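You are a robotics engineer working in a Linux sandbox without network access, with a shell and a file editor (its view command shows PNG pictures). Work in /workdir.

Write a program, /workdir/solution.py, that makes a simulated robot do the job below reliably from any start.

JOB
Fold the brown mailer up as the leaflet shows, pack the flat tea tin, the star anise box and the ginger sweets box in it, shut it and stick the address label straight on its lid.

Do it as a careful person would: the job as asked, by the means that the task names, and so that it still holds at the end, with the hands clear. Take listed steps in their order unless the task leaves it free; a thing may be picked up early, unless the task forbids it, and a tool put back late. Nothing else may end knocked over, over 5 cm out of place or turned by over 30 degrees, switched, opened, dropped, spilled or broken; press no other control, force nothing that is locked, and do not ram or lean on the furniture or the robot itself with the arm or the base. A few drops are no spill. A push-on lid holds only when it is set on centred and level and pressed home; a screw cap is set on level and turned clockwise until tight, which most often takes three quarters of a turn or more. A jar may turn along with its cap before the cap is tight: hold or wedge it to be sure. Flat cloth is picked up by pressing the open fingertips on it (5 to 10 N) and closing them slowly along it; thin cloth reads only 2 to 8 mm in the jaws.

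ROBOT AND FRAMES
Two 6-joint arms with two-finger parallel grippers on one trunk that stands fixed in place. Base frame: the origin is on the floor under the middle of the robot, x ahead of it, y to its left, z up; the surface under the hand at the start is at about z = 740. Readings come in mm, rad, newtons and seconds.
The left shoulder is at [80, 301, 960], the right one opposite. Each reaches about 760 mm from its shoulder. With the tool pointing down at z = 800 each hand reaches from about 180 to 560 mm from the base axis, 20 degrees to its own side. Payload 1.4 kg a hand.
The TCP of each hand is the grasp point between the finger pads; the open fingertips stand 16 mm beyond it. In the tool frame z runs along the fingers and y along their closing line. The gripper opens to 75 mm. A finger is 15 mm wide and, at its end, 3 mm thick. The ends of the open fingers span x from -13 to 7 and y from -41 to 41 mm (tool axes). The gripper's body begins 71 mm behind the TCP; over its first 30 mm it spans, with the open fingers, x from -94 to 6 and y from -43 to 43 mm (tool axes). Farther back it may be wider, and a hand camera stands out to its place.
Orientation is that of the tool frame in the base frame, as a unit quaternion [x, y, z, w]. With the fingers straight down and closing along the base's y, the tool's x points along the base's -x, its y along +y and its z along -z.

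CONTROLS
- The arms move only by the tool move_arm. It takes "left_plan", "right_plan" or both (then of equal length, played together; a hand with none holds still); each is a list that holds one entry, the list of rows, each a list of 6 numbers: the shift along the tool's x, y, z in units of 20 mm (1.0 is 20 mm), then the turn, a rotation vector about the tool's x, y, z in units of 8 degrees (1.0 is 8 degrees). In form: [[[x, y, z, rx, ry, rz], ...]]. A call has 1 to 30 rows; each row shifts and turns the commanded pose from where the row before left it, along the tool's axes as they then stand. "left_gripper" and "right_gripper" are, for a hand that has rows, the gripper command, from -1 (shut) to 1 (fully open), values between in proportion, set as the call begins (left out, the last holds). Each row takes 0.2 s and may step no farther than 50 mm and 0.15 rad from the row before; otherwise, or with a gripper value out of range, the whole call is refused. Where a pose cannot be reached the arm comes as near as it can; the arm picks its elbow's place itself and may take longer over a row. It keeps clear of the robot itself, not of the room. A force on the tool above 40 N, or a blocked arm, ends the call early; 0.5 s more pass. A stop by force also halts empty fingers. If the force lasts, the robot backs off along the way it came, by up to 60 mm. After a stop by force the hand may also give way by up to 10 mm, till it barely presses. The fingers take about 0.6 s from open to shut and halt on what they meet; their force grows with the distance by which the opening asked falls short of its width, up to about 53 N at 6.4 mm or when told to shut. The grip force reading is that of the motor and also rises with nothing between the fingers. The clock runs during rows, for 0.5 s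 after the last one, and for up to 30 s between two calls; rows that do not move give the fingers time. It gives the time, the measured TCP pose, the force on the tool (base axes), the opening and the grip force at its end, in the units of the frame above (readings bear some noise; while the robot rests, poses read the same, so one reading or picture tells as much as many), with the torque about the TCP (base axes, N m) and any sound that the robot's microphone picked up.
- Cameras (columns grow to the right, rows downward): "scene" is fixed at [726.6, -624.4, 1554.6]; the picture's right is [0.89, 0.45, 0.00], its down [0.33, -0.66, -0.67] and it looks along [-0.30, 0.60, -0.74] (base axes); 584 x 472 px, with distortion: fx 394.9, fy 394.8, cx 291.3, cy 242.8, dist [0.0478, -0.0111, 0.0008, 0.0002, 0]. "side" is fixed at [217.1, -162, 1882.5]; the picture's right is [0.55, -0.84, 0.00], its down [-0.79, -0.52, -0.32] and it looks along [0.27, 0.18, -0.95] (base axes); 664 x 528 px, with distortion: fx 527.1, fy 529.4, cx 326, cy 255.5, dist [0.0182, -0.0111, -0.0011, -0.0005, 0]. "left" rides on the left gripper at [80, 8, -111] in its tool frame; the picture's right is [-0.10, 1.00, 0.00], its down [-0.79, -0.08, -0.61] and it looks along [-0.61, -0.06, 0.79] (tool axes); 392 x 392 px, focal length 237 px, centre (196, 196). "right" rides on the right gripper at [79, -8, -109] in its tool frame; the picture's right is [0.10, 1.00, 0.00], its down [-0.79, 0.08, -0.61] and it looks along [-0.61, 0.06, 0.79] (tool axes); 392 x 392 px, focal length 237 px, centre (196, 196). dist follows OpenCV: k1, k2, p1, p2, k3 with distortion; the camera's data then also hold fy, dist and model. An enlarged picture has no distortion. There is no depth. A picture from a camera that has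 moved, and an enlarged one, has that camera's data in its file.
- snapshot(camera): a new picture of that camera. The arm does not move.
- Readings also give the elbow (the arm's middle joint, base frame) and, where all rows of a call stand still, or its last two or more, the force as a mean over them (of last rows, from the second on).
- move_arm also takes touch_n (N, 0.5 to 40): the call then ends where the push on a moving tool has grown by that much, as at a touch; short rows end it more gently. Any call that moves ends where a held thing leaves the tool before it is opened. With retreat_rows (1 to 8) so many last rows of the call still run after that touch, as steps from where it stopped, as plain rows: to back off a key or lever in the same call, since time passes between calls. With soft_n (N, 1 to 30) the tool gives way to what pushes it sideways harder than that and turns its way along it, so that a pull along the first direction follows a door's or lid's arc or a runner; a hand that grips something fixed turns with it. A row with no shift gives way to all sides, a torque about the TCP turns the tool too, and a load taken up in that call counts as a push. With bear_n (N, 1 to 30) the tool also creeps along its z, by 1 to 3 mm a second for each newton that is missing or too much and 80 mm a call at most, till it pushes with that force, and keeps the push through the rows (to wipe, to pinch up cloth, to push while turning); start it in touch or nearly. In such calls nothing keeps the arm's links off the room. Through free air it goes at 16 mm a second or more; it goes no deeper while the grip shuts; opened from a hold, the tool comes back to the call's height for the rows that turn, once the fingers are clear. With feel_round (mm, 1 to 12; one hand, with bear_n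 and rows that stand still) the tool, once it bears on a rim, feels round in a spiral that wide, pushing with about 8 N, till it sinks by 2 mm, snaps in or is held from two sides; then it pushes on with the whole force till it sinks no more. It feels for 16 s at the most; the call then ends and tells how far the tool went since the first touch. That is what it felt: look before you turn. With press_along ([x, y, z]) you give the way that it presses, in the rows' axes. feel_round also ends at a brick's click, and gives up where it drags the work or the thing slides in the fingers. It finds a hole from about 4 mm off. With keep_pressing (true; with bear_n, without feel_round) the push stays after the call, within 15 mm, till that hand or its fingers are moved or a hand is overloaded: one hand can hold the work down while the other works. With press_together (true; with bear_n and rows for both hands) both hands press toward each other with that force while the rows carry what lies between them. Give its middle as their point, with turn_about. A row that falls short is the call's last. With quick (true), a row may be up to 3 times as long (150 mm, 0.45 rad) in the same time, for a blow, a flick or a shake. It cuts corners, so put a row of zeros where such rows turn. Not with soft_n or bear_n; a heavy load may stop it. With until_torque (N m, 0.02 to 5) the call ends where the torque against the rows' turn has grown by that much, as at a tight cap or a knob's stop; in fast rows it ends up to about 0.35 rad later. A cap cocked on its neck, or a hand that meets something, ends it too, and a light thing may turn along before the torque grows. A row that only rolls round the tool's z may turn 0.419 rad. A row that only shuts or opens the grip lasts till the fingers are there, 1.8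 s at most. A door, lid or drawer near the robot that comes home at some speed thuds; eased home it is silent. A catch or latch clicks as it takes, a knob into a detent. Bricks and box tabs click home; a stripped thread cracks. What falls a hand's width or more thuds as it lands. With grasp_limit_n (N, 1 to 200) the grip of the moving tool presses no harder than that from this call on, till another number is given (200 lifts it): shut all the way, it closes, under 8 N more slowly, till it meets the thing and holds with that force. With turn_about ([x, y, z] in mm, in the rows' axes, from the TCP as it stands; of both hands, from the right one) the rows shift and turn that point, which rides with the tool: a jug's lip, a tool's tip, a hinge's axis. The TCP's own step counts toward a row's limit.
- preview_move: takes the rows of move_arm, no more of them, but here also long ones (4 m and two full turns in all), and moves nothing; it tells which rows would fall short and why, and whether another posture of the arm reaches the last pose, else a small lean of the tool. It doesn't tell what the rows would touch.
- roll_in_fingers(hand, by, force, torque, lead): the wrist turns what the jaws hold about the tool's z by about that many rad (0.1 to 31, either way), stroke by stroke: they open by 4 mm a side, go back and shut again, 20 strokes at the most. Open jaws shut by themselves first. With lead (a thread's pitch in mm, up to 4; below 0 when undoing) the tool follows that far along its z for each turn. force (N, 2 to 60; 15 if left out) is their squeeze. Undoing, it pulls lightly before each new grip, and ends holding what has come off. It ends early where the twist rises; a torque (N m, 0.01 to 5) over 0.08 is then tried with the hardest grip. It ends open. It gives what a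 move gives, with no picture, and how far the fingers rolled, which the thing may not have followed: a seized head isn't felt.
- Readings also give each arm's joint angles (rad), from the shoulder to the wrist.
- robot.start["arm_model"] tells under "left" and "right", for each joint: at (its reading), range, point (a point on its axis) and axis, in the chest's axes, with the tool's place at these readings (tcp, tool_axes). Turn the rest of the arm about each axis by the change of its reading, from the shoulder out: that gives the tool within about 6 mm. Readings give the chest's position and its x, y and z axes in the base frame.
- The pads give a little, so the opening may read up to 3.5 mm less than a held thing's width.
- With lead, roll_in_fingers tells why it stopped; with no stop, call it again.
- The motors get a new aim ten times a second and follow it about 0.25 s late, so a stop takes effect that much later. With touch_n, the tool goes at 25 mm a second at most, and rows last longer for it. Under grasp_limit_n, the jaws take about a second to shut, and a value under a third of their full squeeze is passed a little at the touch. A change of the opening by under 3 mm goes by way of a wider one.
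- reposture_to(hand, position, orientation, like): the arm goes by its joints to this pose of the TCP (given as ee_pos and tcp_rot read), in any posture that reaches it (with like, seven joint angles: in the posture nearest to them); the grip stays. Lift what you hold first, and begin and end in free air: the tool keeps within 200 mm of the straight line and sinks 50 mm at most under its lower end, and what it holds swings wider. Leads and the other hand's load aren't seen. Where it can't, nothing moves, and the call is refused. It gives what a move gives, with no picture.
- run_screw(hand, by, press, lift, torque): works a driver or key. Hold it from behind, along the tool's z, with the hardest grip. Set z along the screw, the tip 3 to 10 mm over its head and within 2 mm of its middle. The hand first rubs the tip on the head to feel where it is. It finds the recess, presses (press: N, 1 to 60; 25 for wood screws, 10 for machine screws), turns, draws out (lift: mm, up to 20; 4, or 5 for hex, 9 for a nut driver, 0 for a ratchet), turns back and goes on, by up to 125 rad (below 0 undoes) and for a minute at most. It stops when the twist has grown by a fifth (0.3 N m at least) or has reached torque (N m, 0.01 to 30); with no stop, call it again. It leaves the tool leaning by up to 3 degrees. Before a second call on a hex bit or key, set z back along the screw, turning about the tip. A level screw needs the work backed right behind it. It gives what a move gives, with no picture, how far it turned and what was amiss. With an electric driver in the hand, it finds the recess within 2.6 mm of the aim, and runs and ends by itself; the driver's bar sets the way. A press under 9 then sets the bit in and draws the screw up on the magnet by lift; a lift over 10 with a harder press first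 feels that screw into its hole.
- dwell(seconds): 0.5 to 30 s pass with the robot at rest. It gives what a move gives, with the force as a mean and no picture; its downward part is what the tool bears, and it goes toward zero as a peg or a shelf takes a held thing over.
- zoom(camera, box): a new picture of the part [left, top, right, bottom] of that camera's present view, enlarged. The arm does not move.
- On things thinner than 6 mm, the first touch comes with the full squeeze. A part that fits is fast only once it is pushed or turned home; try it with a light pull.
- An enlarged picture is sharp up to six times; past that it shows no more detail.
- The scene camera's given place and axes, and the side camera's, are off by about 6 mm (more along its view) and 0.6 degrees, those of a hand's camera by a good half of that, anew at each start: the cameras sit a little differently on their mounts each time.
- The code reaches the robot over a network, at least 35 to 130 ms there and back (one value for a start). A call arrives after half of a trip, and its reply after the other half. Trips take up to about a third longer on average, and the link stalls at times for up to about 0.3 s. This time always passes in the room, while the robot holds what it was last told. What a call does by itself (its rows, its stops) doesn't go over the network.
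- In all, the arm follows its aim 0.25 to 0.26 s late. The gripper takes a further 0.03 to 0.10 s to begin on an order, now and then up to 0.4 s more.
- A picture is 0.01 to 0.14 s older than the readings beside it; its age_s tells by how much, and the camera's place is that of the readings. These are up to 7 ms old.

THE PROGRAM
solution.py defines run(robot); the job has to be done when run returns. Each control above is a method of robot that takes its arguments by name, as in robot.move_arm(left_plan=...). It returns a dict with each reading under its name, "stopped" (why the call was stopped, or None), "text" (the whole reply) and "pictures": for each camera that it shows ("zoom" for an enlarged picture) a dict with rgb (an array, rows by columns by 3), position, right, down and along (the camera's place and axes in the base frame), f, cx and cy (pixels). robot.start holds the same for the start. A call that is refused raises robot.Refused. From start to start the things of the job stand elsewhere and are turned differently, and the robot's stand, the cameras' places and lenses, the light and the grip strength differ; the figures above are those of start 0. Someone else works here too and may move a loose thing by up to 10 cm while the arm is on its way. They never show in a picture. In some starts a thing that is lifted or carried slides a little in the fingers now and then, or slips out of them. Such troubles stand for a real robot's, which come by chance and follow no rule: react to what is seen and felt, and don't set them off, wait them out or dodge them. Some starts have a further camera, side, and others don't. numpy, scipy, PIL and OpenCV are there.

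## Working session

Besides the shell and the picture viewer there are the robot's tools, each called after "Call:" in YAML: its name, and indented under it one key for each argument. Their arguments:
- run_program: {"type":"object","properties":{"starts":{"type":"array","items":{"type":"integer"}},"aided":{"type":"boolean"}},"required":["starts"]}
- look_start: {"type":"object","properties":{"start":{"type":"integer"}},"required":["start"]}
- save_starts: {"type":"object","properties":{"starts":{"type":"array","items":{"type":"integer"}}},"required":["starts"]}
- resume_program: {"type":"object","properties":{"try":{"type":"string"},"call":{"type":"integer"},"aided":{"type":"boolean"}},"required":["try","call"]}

Start 0 reads:
time: 0.0
left_ee_pos: [317.6, 313.8, 956.0]
left_tcp_rot: [0.001, 1.0, 0.001, -0.003]
left_force: [-1.2, 0.0, 0.0]
left_moment: [0.01, 0.0, -0.02]
left_opening: 75.0
left_grip_force: 0.0
left_joint angles: [-0.045, 0.124, 0.0, 1.791, 1.234, 1.573, -0.047]
left_elbow: [113.1, 302.2, 1222.1]
right_ee_pos: [271.0, 38.9, 956.0]
right_tcp_rot: [-0.001, 1.0, 0.005, 0.0]
right_force: [-0.4, 0.4, 0.0]
right_moment: [-0.04, 0.04, -0.02]
right_opening: 75.0
right_grip_force: 0.0
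right_joint angles: [0.923, 0.607, 0.0, 1.126, 1.401, 1.564, 0.922]
right_elbow: [163.1, -164.1, 1177.1]
chest position: [0.0, -0.1, 959.9]
chest axes: [[1.0, 0.0, 0.0], [0.0, 1.0, 0.0], [0.0, 0.0, 1.0]]
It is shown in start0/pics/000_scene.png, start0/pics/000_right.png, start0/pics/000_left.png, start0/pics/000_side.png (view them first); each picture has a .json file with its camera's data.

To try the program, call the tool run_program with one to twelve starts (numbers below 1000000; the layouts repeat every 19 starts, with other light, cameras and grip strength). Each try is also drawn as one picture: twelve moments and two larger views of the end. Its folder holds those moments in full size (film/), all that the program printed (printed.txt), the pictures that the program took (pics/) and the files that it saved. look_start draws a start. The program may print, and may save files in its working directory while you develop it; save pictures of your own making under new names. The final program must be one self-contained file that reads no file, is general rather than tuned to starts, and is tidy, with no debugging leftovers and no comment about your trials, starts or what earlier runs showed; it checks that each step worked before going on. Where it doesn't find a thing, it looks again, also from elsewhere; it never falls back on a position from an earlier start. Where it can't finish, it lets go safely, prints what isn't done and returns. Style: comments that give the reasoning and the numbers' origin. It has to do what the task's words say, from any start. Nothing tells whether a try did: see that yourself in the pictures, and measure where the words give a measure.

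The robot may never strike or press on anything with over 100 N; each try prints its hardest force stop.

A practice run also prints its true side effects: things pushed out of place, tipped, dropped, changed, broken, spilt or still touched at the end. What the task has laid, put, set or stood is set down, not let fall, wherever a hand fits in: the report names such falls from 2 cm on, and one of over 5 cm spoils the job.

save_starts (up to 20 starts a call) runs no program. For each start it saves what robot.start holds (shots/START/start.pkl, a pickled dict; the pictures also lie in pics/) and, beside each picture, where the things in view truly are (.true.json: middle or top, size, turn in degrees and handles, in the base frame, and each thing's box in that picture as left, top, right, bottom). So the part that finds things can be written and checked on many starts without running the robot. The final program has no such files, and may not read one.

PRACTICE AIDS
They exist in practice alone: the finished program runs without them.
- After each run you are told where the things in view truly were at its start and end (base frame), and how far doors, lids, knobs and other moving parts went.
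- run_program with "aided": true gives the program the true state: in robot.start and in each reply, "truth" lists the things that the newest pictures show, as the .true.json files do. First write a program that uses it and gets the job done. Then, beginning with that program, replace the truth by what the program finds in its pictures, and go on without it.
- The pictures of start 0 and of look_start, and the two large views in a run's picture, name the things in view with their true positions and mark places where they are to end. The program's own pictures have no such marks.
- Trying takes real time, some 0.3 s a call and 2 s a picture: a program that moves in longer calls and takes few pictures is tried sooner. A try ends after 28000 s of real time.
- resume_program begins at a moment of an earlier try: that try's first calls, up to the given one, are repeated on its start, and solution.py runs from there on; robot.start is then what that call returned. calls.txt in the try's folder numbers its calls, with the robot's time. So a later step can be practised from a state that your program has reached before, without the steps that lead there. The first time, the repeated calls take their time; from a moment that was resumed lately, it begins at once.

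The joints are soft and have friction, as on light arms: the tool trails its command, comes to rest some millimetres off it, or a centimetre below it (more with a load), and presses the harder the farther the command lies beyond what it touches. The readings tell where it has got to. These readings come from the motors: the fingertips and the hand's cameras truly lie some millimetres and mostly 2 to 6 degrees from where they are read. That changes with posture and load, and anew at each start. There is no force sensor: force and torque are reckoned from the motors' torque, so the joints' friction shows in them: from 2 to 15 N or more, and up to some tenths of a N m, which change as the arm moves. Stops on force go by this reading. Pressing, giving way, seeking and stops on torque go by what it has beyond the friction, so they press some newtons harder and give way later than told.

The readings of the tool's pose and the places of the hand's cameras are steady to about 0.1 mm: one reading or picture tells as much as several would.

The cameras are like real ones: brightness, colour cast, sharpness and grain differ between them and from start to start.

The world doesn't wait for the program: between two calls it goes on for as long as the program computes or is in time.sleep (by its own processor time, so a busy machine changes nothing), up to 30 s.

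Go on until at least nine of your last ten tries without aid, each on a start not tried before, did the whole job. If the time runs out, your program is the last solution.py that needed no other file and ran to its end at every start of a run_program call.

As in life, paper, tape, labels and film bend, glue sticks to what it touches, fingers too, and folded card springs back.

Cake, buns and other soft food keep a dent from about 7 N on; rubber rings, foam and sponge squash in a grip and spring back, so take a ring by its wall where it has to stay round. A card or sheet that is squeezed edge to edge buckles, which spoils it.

```bash
cd /workdir && ls -laR . | head -50 && cat start0/pics/*.json; nproc; free -g; python3 -V
```

```text
.:
total 16
drwxr-xr-x  4 agent agent 4096 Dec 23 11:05 .
drwxr-xr-x 22 root  root  4096 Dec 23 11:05 ..
drwxr-xr-x  2 agent agent 4096 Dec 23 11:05 pics
drwxr-xr-x  3 agent agent 4096 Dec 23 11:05 start0

./pics:
total 8
drwxr-xr-x 2 agent agent 4096 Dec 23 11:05 .
drwxr-xr-x 4 agent agent 4096 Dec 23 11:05 ..

./start0:
total 12
drwxr-xr-x 3 agent agent 4096 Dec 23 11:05 .
drwxr-xr-x 4 agent agent 4096 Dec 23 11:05 ..
drwxr-xr-x 2 agent agent 4096 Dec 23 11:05 pics

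./start0/pics:
total 1340
drwxr-xr-x 2 agent agent   4096 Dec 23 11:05 .
drwxr-xr-x 3 agent agent   4096 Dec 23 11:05 ..
-rw-r--r-- 1 agent agent    195 Jan  1  1970 000_left.json
-rw-r--r-- 1 agent agent 194911 Jan  1  1970 000_left.png
-rw-r--r-- 1 agent agent    193 Jan  1  1970 000_right.json
-rw-r--r-- 1 agent agent 251403 Jan  1  1970 000_right.png
-rw-r--r-- 1 agent agent    272 Jan  1  1970 000_scene.json
-rw-r--r-- 1 agent agent 456124 Jan  1  1970 000_scene.png
-rw-r--r-- 1 agent agent    277 Jan  1  1970 000_side.json
-rw-r--r-- 1 agent agent 436801 Jan  1  1970 000_side.png
{"position": [237.6, 321.8, 1066.3], "right": [0.0992, 0.995, 0.0001], "down": [0.7916, -0.079, 0.6059], "along": [0.6029, -0.0602, -0.7955], "f": 236.7, "cx": 196.0, "cy": 196.0, "age_s": 0.035}{"position": [192.5, 29.4, 1065.5], "right": [-0.0992, 0.995, 0.0097], "down": [0.7876, 0.0725, 0.6119], "along": [0.6081, 0.0683, -0.791], "f": 236.7, "cx": 196.0, "cy": 196.0, "age_s": 0.018}{"position": [726.6, -624.4, 1554.6], "right": [0.8922, 0.4517, 0.0], "down": [0.334, -0.6597, -0.6732], "along": [-0.3041, 0.6007, -0.7394], "f": 394.9, "cx": 291.3, "cy": 242.8, "fy": 394.8, "dist": [0.0478, -0.0111, 0.0008, 0.0002, 0], "model": "radial", "age_s": 0.06}{"position": [217.1, -162.0, 1882.5], "right": [0.5474, -0.8369, 0.0], "down": [-0.7916, -0.5177, -0.3247], "along": [0.2717, 0.1777, -0.9458], "f": 527.1, "cx": 326.0, "cy": 255.5, "fy": 529.4, "dist": [0.0182, -0.0111, -0.0011, -0.0005, 0], "model": "radial", "age_s": 0.095}2
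               total        used        free      shared  buff/cache   available
Mem:               3           0           3           0           0           3
Swap:              0           0           0
Python 3.13.15
```

View /workdir/start0/pics/000_scene.png

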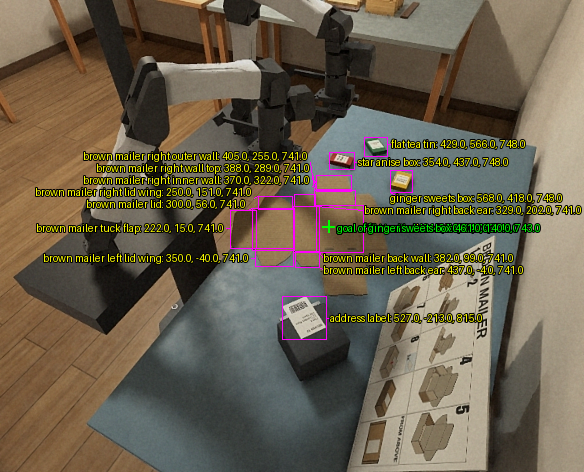

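View /workdir/start0/pics/000_side.png

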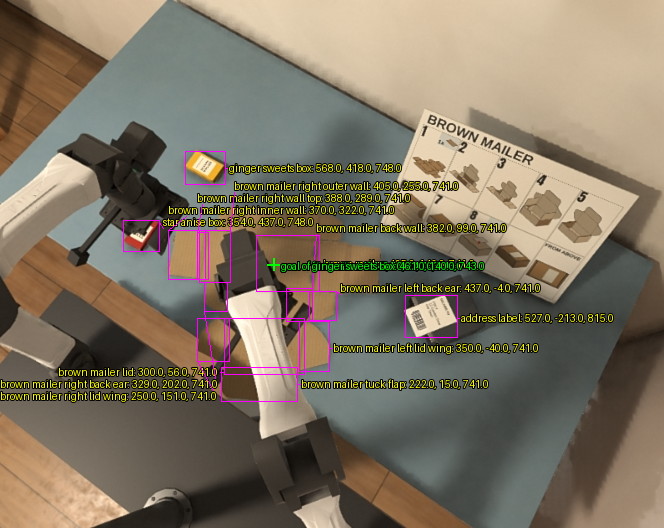

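View /workdir/start0/pics/000_right.png

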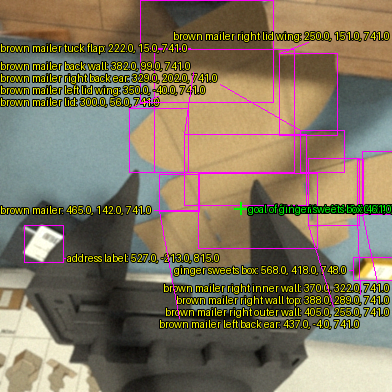

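View /workdir/start0/pics/000_left.png

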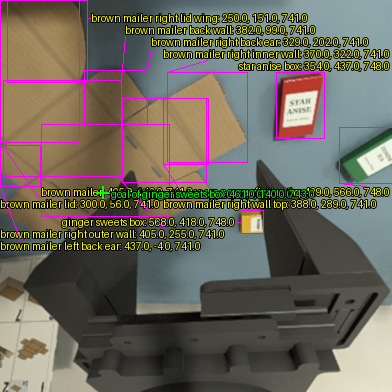

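Call:
save_starts:
  starts: [0,1,2,3,4,5,6,7,8,9,10,11,12,13,14,15,16,17,18]

```text
shots/0: start.pkl, pics/000_scene.true.json, pics/000_right.true.json, pics/000_left.true.json, pics/000_side.true.json
shots/1: start.pkl, pics/000_scene.true.json, pics/000_right.true.json, pics/000_left.true.json, pics/000_side.true.json
shots/2: start.pkl, pics/000_scene.true.json, pics/000_right.true.json, pics/000_left.true.json, pics/000_side.true.json
shots/3: start.pkl, pics/000_scene.true.json, pics/000_right.true.json, pics/000_left.true.json, pics/000_side.true.json
shots/4: start.pkl, pics/000_scene.true.json, pics/000_right.true.json, pics/000_left.true.json, pics/000_side.true.json
shots/5: start.pkl, pics/000_scene.true.json, pics/000_right.true.json, pics/000_left.true.json, pics/000_side.true.json
shots/6: start.pkl, pics/000_scene.true.json, pics/000_right.true.json, pics/000_left.true.json, pics/000_side.true.json
shots/7: start.pkl, pics/000_scene.true.json, pics/000_right.true.json, pics/000_left.true.json, pics/000_side.true.json
shots/8: start.pkl, pics/000_scene.true.json, pics/000_right.true.json, pics/000_left.true.json, pics/000_side.true.json
shots/9: start.pkl, pics/000_scene.true.json, pics/000_right.true.json, pics/000_left.true.json, pics/000_side.true.json
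shots/10: start.pkl, pics/000_scene.true.json, pics/000_right.true.json, pics/000_left.true.json, pics/000_side.true.json
shots/11: start.pkl, pics/000_scene.true.json, pics/000_right.true.json, pics/000_left.true.json, pics/000_side.true.json
shots/12: start.pkl, pics/000_scene.true.json, pics/000_right.true.json, pics/000_left.true.json, pics/000_side.true.json
shots/13: start.pkl, pics/000_scene.true.json, pics/000_right.true.json, pics/000_left.true.json, pics/000_side.true.json
shots/14: start.pkl, pics/000_scene.true.json, pics/000_right.true.json, pics/000_left.true.json, pics/000_side.true.json
shots/15: start.pkl, pics/000_scene.true.json, pics/000_right.true.json, pics/000_left.true.json, pics/000_side.true.json
shots/16: start.pkl, pics/000_scene.true.json, pics/000_right.true.json, pics/000_left.true.json, pics/000_side.true.json
shots/17: start.pkl, pics/000_scene.true.json, pics/000_right.true.json, pics/000_left.true.json, pics/000_side.true.json
shots/18: start.pkl, pics/000_scene.true.json, pics/000_right.true.json, pics/000_left.true.json, pics/000_side.true.json
```

```bash
cd /workdir && ls shots/0 shots/0/pics; cat shots/0/pics/000_scene.true.json; echo; cat shots/0/pics/000_side.true.json; python3 -c "
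import pickle
s=pickle.load(open('shots/0/start.pkl','rb'))
for k,v in s.items():
    if k!='pictures': print(k,':',v)
for k,v in s['pictures'].items(): print(k,{a:(b if a!='rgb' else b.shape) for a,b in v.items()})
"; pip list 2>/dev/null
```

```text
shots/0:
pics
start.pkl

shots/0/pics:
000_left.json
000_left.png
000_left.true.json
000_right.json
000_right.png
000_right.true.json
000_scene.json
000_scene.png
000_scene.true.json
000_side.json
000_side.png
000_side.true.json
{"time_s": 0.0, "things": [{"name": "brown mailer", "centre": [465.0, 142.0, 741.0], "size": [186.0, 118.0, 3.0], "yaw": 118.0, "tilt": 0, "foot_top_z": [740.0, 743.0], "box": [316, 205, 363, 252]}, {"name": "flat tea tin", "centre": [429.0, 566.0, 748.0], "size": [52.0, 85.0, 17.0], "yaw": 43.0, "tilt": 0, "foot_top_z": [740.0, 757.0], "box": [364, 137, 387, 156]}, {"name": "brown mailer inside", "top": [461.0, 140.0, 743.0], "size": [142.0, 91.0], "yaw": 118.0}, {"name": "star anise box", "centre": [354.0, 437.0, 748.0], "size": [46.0, 75.0, 16.0], "yaw": 95.0, "tilt": 0, "foot_top_z": [740.0, 756.0], "box": [329, 152, 354, 169]}, {"name": "ginger sweets box", "centre": [568.0, 418.0, 748.0], "size": [48.0, 80.0, 16.0], "yaw": -177.0, "tilt": 0, "foot_top_z": [740.0, 756.0], "box": [390, 170, 412, 192]}, {"name": "address label", "centre": [527.0, -213.0, 815.0], "size": [60.0, 90.0, 0.0], "yaw": -126.0, "tilt": 0, "foot_top_z": [814.0, 816.0], "box": [282, 296, 326, 339]}, {"name": "brown mailer lid", "centre": [300.0, 56.0, 741.0], "moves": "turns", "axis": [-0.46, 0.89, 0.0], "pivot": [351.0, 83.0, 741.0], "now": -0.0, "shut_open": [90.0, 0.0], "box": [252, 208, 294, 250]}, {"name": "brown mailer tuck flap", "centre": [222.0, 15.0, 741.0], "handles": [[202.0, 4.0, 741.0]], "moves": "turns", "axis":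 [-0.46, 0.89, 0.0], "pivot": [250.0, 29.0, 741.0], "now": -0.0, "shut_open": [90.0, 0.0], "box": [230, 210, 256, 248]}, {"name": "brown mailer right inner wall", "centre": [370.0, 322.0, 741.0], "handles": [[358.0, 345.0, 741.0]], "moves": "turns", "axis": [0.89, 0.46, 0.0], "pivot": [386.0, 292.0, 741.0], "now": 0.0, "shut_open": [90.0, 0.0], "box": [316, 175, 351, 189]}, {"name": "brown mailer right wall top", "centre": [388.0, 289.0, 741.0], "moves": "turns", "axis": [0.89, 0.46, 0.0], "pivot": [389.0, 286.0, 741.0], "now": 0.0, "shut_open": [90.0, 0.0], "box": [316, 189, 351, 191]}, {"name": "brown mailer left lid wing", "centre": [350.0, -40.0, 741.0], "handles": [[352.0, -68.0, 741.0]], "moves": "turns", "axis": [-0.89, -0.46, 0.0], "pivot": [340.0, -16.0, 741.0], "now": 0.0, "shut_open": [90.0, 0.0], "box": [255, 248, 293, 266]}, {"name": "brown mailer right outer wall", "centre": [405.0, 255.0, 741.0], "moves": "turns", "axis": [0.89, 0.46, 0.0], "pivot": [421.0, 225.0, 741.0], "now": -0.0, "shut_open": [90.0, 0.0], "box": [314, 190, 355, 205]}, {"name": "brown mailer right back ear", "centre": [329.0, 202.0, 741.0], "handles": [[323.0, 222.0, 741.0]], "moves": "turns", "axis": [0.89, 0.46, 0.0], "pivot": [339.0, 178.0, 741.0], "now": 0.0, "shut_open": [90.0, 0.0], "box": [294, 194, 315, 206]}, {"name": "brown mailer back wall", "centre": [382.0, 99.0, 741.0], "moves": "turns", "axis": [-0.46, 0.89, 0.0], "pivot": [412.0, 115.0, 741.0], "now": -0.0, "shut_open": [90.0, 0.0], "box": [293, 206, 319, 252]}, {"name": "brown mailer right lid wing", "centre": [250.0, 151.0, 741.0], "handles": [[228.0, 169.0, 741.0]], "moves": "turns", "axis": [0.89, 0.46, 0.0], "pivot": [264.0, 129.0, 741.0], "now": 0.0, "shut_open": [90.0, 0.0], "box": [258, 196, 292, 209]}, {"name":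 "brown mailer left back ear", "centre": [437.0, -4.0, 741.0], "handles": [[450.0, -20.0, 741.0]], "moves": "turns", "axis": [-0.89, -0.46, 0.0], "pivot": [423.0, 19.0, 741.0], "now": 0.0, "shut_open": [90.0, 0.0], "box": [295, 251, 319, 267]}]}
{"time_s": 0.0, "things": [{"name": "brown mailer", "centre": [465.0, 142.0, 741.0], "size": [186.0, 118.0, 3.0], "yaw": 118.0, "tilt": 0, "foot_top_z": [740.0, 743.0], "box": [256, 235, 319, 291]}, {"name": "flat tea tin", "centre": [429.0, 566.0, 748.0], "size": [52.0, 85.0, 17.0], "yaw": 43.0, "tilt": 0, "foot_top_z": [740.0, 757.0]}, {"name": "brown mailer inside", "top": [461.0, 140.0, 743.0], "size": [142.0, 91.0], "yaw": 118.0}, {"name": "star anise box", "centre": [354.0, 437.0, 748.0], "size": [46.0, 75.0, 16.0], "yaw": 95.0, "tilt": 0, "foot_top_z": [740.0, 756.0], "box": [123, 220, 159, 251]}, {"name": "ginger sweets box", "centre": [568.0, 418.0, 748.0], "size": [48.0, 80.0, 16.0], "yaw": -177.0, "tilt": 0, "foot_top_z": [740.0, 756.0], "box": [185, 151, 225, 184]}, {"name": "address label", "centre": [527.0, -213.0, 815.0], "size": [60.0, 90.0, 0.0], "yaw": -126.0, "tilt": 0, "foot_top_z": [814.0, 816.0], "box": [405, 295, 457, 337]}, {"name": "brown mailer lid", "centre": [300.0, 56.0, 741.0], "moves": "turns", "axis": [-0.46, 0.89, 0.0], "pivot": [351.0, 83.0, 741.0], "now": -0.0, "shut_open": [90.0, 0.0], "box": [224, 318, 304, 374]}, {"name": "brown mailer tuck flap", "centre": [222.0, 15.0, 741.0], "handles": [[202.0, 4.0, 741.0]], "moves": "turns", "axis": [-0.46, 0.89, 0.0], "pivot": [250.0, 29.0, 741.0], "now": -0.0, "shut_open": [90.0, 0.0], "box": [221, 367, 297, 401]}, {"name": "brown mailer right inner wall", "centre": [370.0, 322.0, 741.0], "handles": [[358.0, 345.0, 741.0]], "moves": "turns", "axis": [0.89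, 0.46, 0.0], "pivot": [386.0, 292.0, 741.0], "now": 0.0, "shut_open": [90.0, 0.0], "box": [168, 230, 205, 279]}, {"name": "brown mailer right wall top", "centre": [388.0, 289.0, 741.0], "moves": "turns", "axis": [0.89, 0.46, 0.0], "pivot": [389.0, 286.0, 741.0], "now": 0.0, "shut_open": [90.0, 0.0], "box": [197, 232, 208, 279]}, {"name": "brown mailer left lid wing", "centre": [350.0, -40.0, 741.0], "handles": [[352.0, -68.0, 741.0]], "moves": "turns", "axis": [-0.89, -0.46, 0.0], "pivot": [340.0, -16.0, 741.0], "now": 0.0, "shut_open": [90.0, 0.0], "box": [299, 321, 329, 371]}, {"name": "brown mailer right outer wall", "centre": [405.0, 255.0, 741.0], "moves": "turns", "axis": [0.89, 0.46, 0.0], "pivot": [421.0, 225.0, 741.0], "now": -0.0, "shut_open": [90.0, 0.0], "box": [199, 230, 230, 282]}, {"name": "brown mailer right back ear", "centre": [329.0, 202.0, 741.0], "handles": [[323.0, 222.0, 741.0]], "moves": "turns", "axis": [0.89, 0.46, 0.0], "pivot": [339.0, 178.0, 741.0], "now": 0.0, "shut_open": [90.0, 0.0], "box": [204, 282, 227, 311]}, {"name": "brown mailer back wall", "centre": [382.0, 99.0, 741.0], "moves": "turns", "axis": [-0.46, 0.89, 0.0], "pivot": [412.0, 115.0, 741.0], "now": -0.0, "shut_open": [90.0, 0.0], "box": [286, 288, 312, 321]}, {"name": "brown mailer right lid wing", "centre": [250.0, 151.0, 741.0], "handles": [[228.0, 169.0, 741.0]], "moves": "turns", "axis": [0.89, 0.46, 0.0], "pivot": [264.0, 129.0, 741.0], "now": 0.0, "shut_open": [90.0, 0.0], "box": [197, 318, 229, 361]}, {"name": "brown mailer left back ear", "centre": [437.0, -4.0, 741.0], "handles": [[450.0, -20.0, 741.0]], "moves": "turns", "axis": [-0.89, -0.46, 0.0], "pivot": [423.0, 19.0, 741.0], "now": 0.0, "shut_open": [90.0, 0.0], "box": [309, 291, 336, 320]}]}stopped : None
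text : time: 0.0
left_ee_pos: [317.6, 313.8, 956.0]
left_tcp_rot: [0.001, 1.0, 0.001, -0.003]
left_force: [-1.2, 0.0, 0.0]
left_moment: [0.01, 0.0, -0.02]
left_opening: 75.0
left_grip_force: 0.0
left_joint angles: [-0.045, 0.124, 0.0, 1.791, 1.234, 1.573, -0.047]
left_elbow: [113.1, 302.2, 1222.1]
right_ee_pos: [271.0, 38.9, 956.0]
right_tcp_rot: [-0.001, 1.0, 0.005, 0.0]
right_force: [-0.4, 0.4, 0.0]
right_moment: [-0.04, 0.04, -0.02]
right_opening: 75.0
right_grip_force: 0.0
right_joint angles: [0.923, 0.607, 0.0, 1.126, 1.401, 1.564, 0.922]
right_elbow: [163.1, -164.1, 1177.1]
chest position: [0.0, -0.1, 959.9]
chest axes: [[1.0, 0.0, 0.0], [0.0, 1.0, 0.0], [0.0, 0.0, 1.0]]
time : 0.0
left_ee_pos : [317.6, 313.8, 956.0]
left_tcp_rot : [0.001, 1.0, 0.001, -0.003]
left_force : [-1.2, 0.0, 0.0]
left_moment : [0.01, 0.0, -0.02]
left_opening : 75.0
left_grip_force : 0.0
left_joint angles : [-0.045, 0.124, 0.0, 1.791, 1.234, 1.573, -0.047]
left_elbow : [113.1, 302.2, 1222.1]
right_ee_pos : [271.0, 38.9, 956.0]
right_tcp_rot : [-0.001, 1.0, 0.005, 0.0]
right_force : [-0.4, 0.4, 0.0]
right_moment : [-0.04, 0.04, -0.02]
right_opening : 75.0
right_grip_force : 0.0
right_joint angles : [0.923, 0.607, 0.0, 1.126, 1.401, 1.564, 0.922]
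right_elbow : [163.1, -164.1, 1177.1]
chest position : [0.0, -0.1, 959.9]
chest axes : [[1.0, 0.0, 0.0], [0.0, 1.0, 0.0], [0.0, 0.0, 1.0]]
arm_model : {'left': {'at': [-0.0459, 0.12374, 0.0, 1.79141, 1.23325, 1.57202, -0.04782], 'range': [[-2.58309, 3.01942], [-1.53589, 2.05949], [0.0, 0.0], [0.03491, 3.05433], [-1.53589, 1.53589], [0.03491, 3.10669], [-2.05949, 2.05949]], 'point': [[60.0, 300.0, -40.9], [80.0, 300.9, 0.0], [80.0, 300.9, 0.0], [112.5, 302.4, 262.0], [363.1, 313.9, 235.8], [402.1, 315.7, 161.5], [362.4, 313.9, 126.5]], 'axis': [[0.0, 0.0, -1.0], [-0.0458, 0.999, 0.0], [0.0, 0.0, 0.0], [-0.0458, 0.999, 0.0], [-0.0458, 0.999, 0.0], [0.9989, 0.0458, -0.0068], [0.0069, -0.0009, 1.0]], 'slides': [False, False, False, False, False, False, False], 'tcp': [317.5, 314.1, -4.2], 'tool_axes': [[-1.0, 0.002, 0.0069], [0.002, 1.0, 0.0009], [-0.0069, 0.0009, -1.0]]}, 'right': {'at': [0.92345, 0.60772, 0.0, 1.12521, 1.40063, 1.56451, 0.92206], 'range': [[-2.58309, 3.01942], [-1.53589, 2.05949], [0.0, 0.0], [0.03491, 3.05433], [-1.53589, 1.53589], [0.03491, 3.10669], [-2.05949, 2.05949]], 'point': [[60.0, -300.0, -40.9], [72.0, -284.0, 0.0], [72.0, -284.0, 0.0], [163.0, -163.8, 216.7], [314.6, 36.8, 236.4], [338.8, 68.8, 162.7], [315.0, 37.7, 127.1]], 'axis': [[0.0, 0.0, 1.0], [-0.7977, 0.603, 0.0], [0.0, 0.0, 0.0], [-0.7977, 0.603, 0.0], [-0.7977, 0.603, 0.0], [-0.603, -0.7977, -0.008], [-0.0002, 0.0102, -0.9999]], 'slides': [False, False, False, False, False, False, False], 'tcp': [270.9, 38.9, -3.9], 'tool_axes': [[-1.0, -0.0015, 0.0002], [-0.0015, 0.9999, 0.0102], [-0.0002, 0.0102, -0.9999]]}}
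scene {'position': array([ 726.6, -624.4, 1554.6]), 'right': array([0.8922, 0.4517, 0.    ]), 'down': array([ 0.334 , -0.6597, -0.6732]), 'along': array([-0.3041,  0.6007, -0.7394]), 'f': 394.9, 'cx': 291.3, 'cy': 242.8, 'fy': 394.8, 'dist': array([ 0.0478, -0.0111,  0.0008,  0.0002,  0.    ]), 'model': 'radial', 'age_s': 0.06, 'rgb': (472, 584, 3)}
right {'position': array([ 192.5,   29.4, 1065.5]), 'right': array([-0.0992,  0.995 ,  0.0097]), 'down': array([0.7876, 0.0725, 0.6119]), 'along': array([ 0.6081,  0.0683, -0.791 ]), 'f': 236.7, 'cx': 196.0, 'cy': 196.0, 'age_s': 0.018, 'rgb': (392, 392, 3)}
left {'position': array([ 237.6,  321.8, 1066.3]), 'right': array([9.92e-02, 9.95e-01, 1.00e-04]), 'down': array([ 0.7916, -0.079 ,  0.6059]), 'along': array([ 0.6029, -0.0602, -0.7955]), 'f': 236.7, 'cx': 196.0, 'cy': 196.0, 'age_s': 0.035, 'rgb': (392, 392, 3)}
side {'position': array([ 217.1, -162. , 1882.5]), 'right': array([ 0.5474, -0.8369,  0.    ]), 'down': array([-0.7916, -0.5177, -0.3247]), 'along': array([ 0.2717,  0.1777, -0.9458]), 'f': 527.1, 'cx': 326.0, 'cy': 255.5, 'fy': 529.4, 'dist': array([ 0.0182, -0.0111, -0.0011, -0.0005,  0.    ]), 'model': 'radial', 'age_s': 0.095, 'rgb': (528, 664, 3)}
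```

```bash
cd /workdir && mkdir -p v && python3 -c "
import pickle,numpy as np
from PIL import Image, ImageDraw
for part,rng in enumerate([range(0,9),range(9,19)]):
  ims=[]
  for i in rng:
    s=pickle.load(open(f'shots/{i}/start.pkl','rb'))
    print(i,{k:(v['rgb'].shape,np.round(v['position']),v['f']) for k,v in s['pictures'].items() if k in('scene','side')})
    im=Image.fromarray(s['pictures']['scene']['rgb']).resize((584,472)); ImageDraw.Draw(im).text((5,5),str(i),fill='red'); ims.append(im)
  W=Image.new('RGB',(584*3,472*((len(ims)+2)//3)))
  for k,im in enumerate(ims): W.paste(im,(584*(k%3),472*(k//3)))
  W.save(f'v/m{part}.png')
"
```

```text
0 {'scene': ((472, 584, 3), array([ 727., -624., 1555.]), 394.9), 'side': ((528, 664, 3), array([ 217., -162., 1882.]), 527.1)}
1 {'scene': ((472, 584, 3), array([-518., -661., 1614.]), 587.1), 'side': ((528, 664, 3), array([ 332., 1269., 1227.]), 720.7)}
2 {'scene': ((472, 584, 3), array([ 811., -580., 1640.]), 393.9), 'side': ((528, 664, 3), array([-144.,  952., 1095.]), 720.7)}
3 {'scene': ((472, 584, 3), array([ 773.,  705., 1440.]), 413.7), 'side': ((528, 664, 3), array([-594.,  697., 1441.]), 673.1)}
4 {'scene': ((472, 584, 3), array([ 422.,  780., 1638.]), 399.2), 'side': ((528, 664, 3), array([ 166., -673., 1562.]), 668.2)}
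5 {'scene': ((472, 584, 3), array([ 794.,  686., 1528.]), 466.8), 'side': ((528, 664, 3), array([  62.,  -14., 1902.]), 586.5)}
6 {'scene': ((472, 584, 3), array([   2., -829., 1421.]), 604.8), 'side': ((528, 664, 3), array([ 267.,  804., 1251.]), 647.2)}
7 {'scene': ((472, 584, 3), array([ 130., -712., 1456.]), 527.5), 'side': ((528, 664, 3), array([  44., 1255., 1236.]), 720.7)}
8 {'scene': ((472, 584, 3), array([ 229.,  551., 1713.]), 467.2), 'side': ((528, 664, 3), array([ -67., 1611., 1245.]), 720.7)}
9 {'scene': ((472, 584, 3), array([  93., -777., 1590.]), 458.2), 'side': ((528, 664, 3), array([ 150.,  958., 1148.]), 720.7)}
10 {'scene': ((472, 584, 3), array([  27.,   10., 1488.]), 264.4), 'side': ((528, 664, 3), array([ -38.,  761., 1275.]), 690.4)}
11 {'scene': ((472, 584, 3), array([ 280., -544., 1687.]), 482.3), 'side': ((528, 664, 3), array([ 847.,  912., 1085.]), 707.9)}
12 {'scene': ((472, 584, 3), array([ 721.,  837., 1574.]), 453.9), 'side': ((528, 664, 3), array([  36.,   54., 1906.]), 504.4)}
13 {'scene': ((472, 584, 3), array([ 367., 1195., 1660.]), 620.8), 'side': ((528, 664, 3), array([  32.,  975., 1124.]), 688.2)}
14 {'scene': ((472, 584, 3), array([ 118., -744., 1545.]), 564.0), 'side': ((528, 664, 3), array([ 492., 1057., 1107.]), 720.7)}
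15 {'scene': ((472, 584, 3), array([ 614.,  802., 1450.]), 475.0), 'side': ((528, 664, 3), array([-278., 1494., 1335.]), 720.7)}
16 {'scene': ((472, 584, 3), array([ 265., -892., 1723.]), 457.6), 'side': ((528, 664, 3), array([ 710.,  757., 1278.]), 632.7)}
17 {'scene': ((472, 584, 3), array([ 740., 1427., 1804.]), 640.9), 'side': ((528, 664, 3), array([-401., -606., 1298.]), 475.1)}
18 {'scene': ((472, 584, 3), array([ 217., -627., 1547.]), 623.5), 'side': ((528, 664, 3), array([  43., 1045., 1279.]), 663.5)}
```

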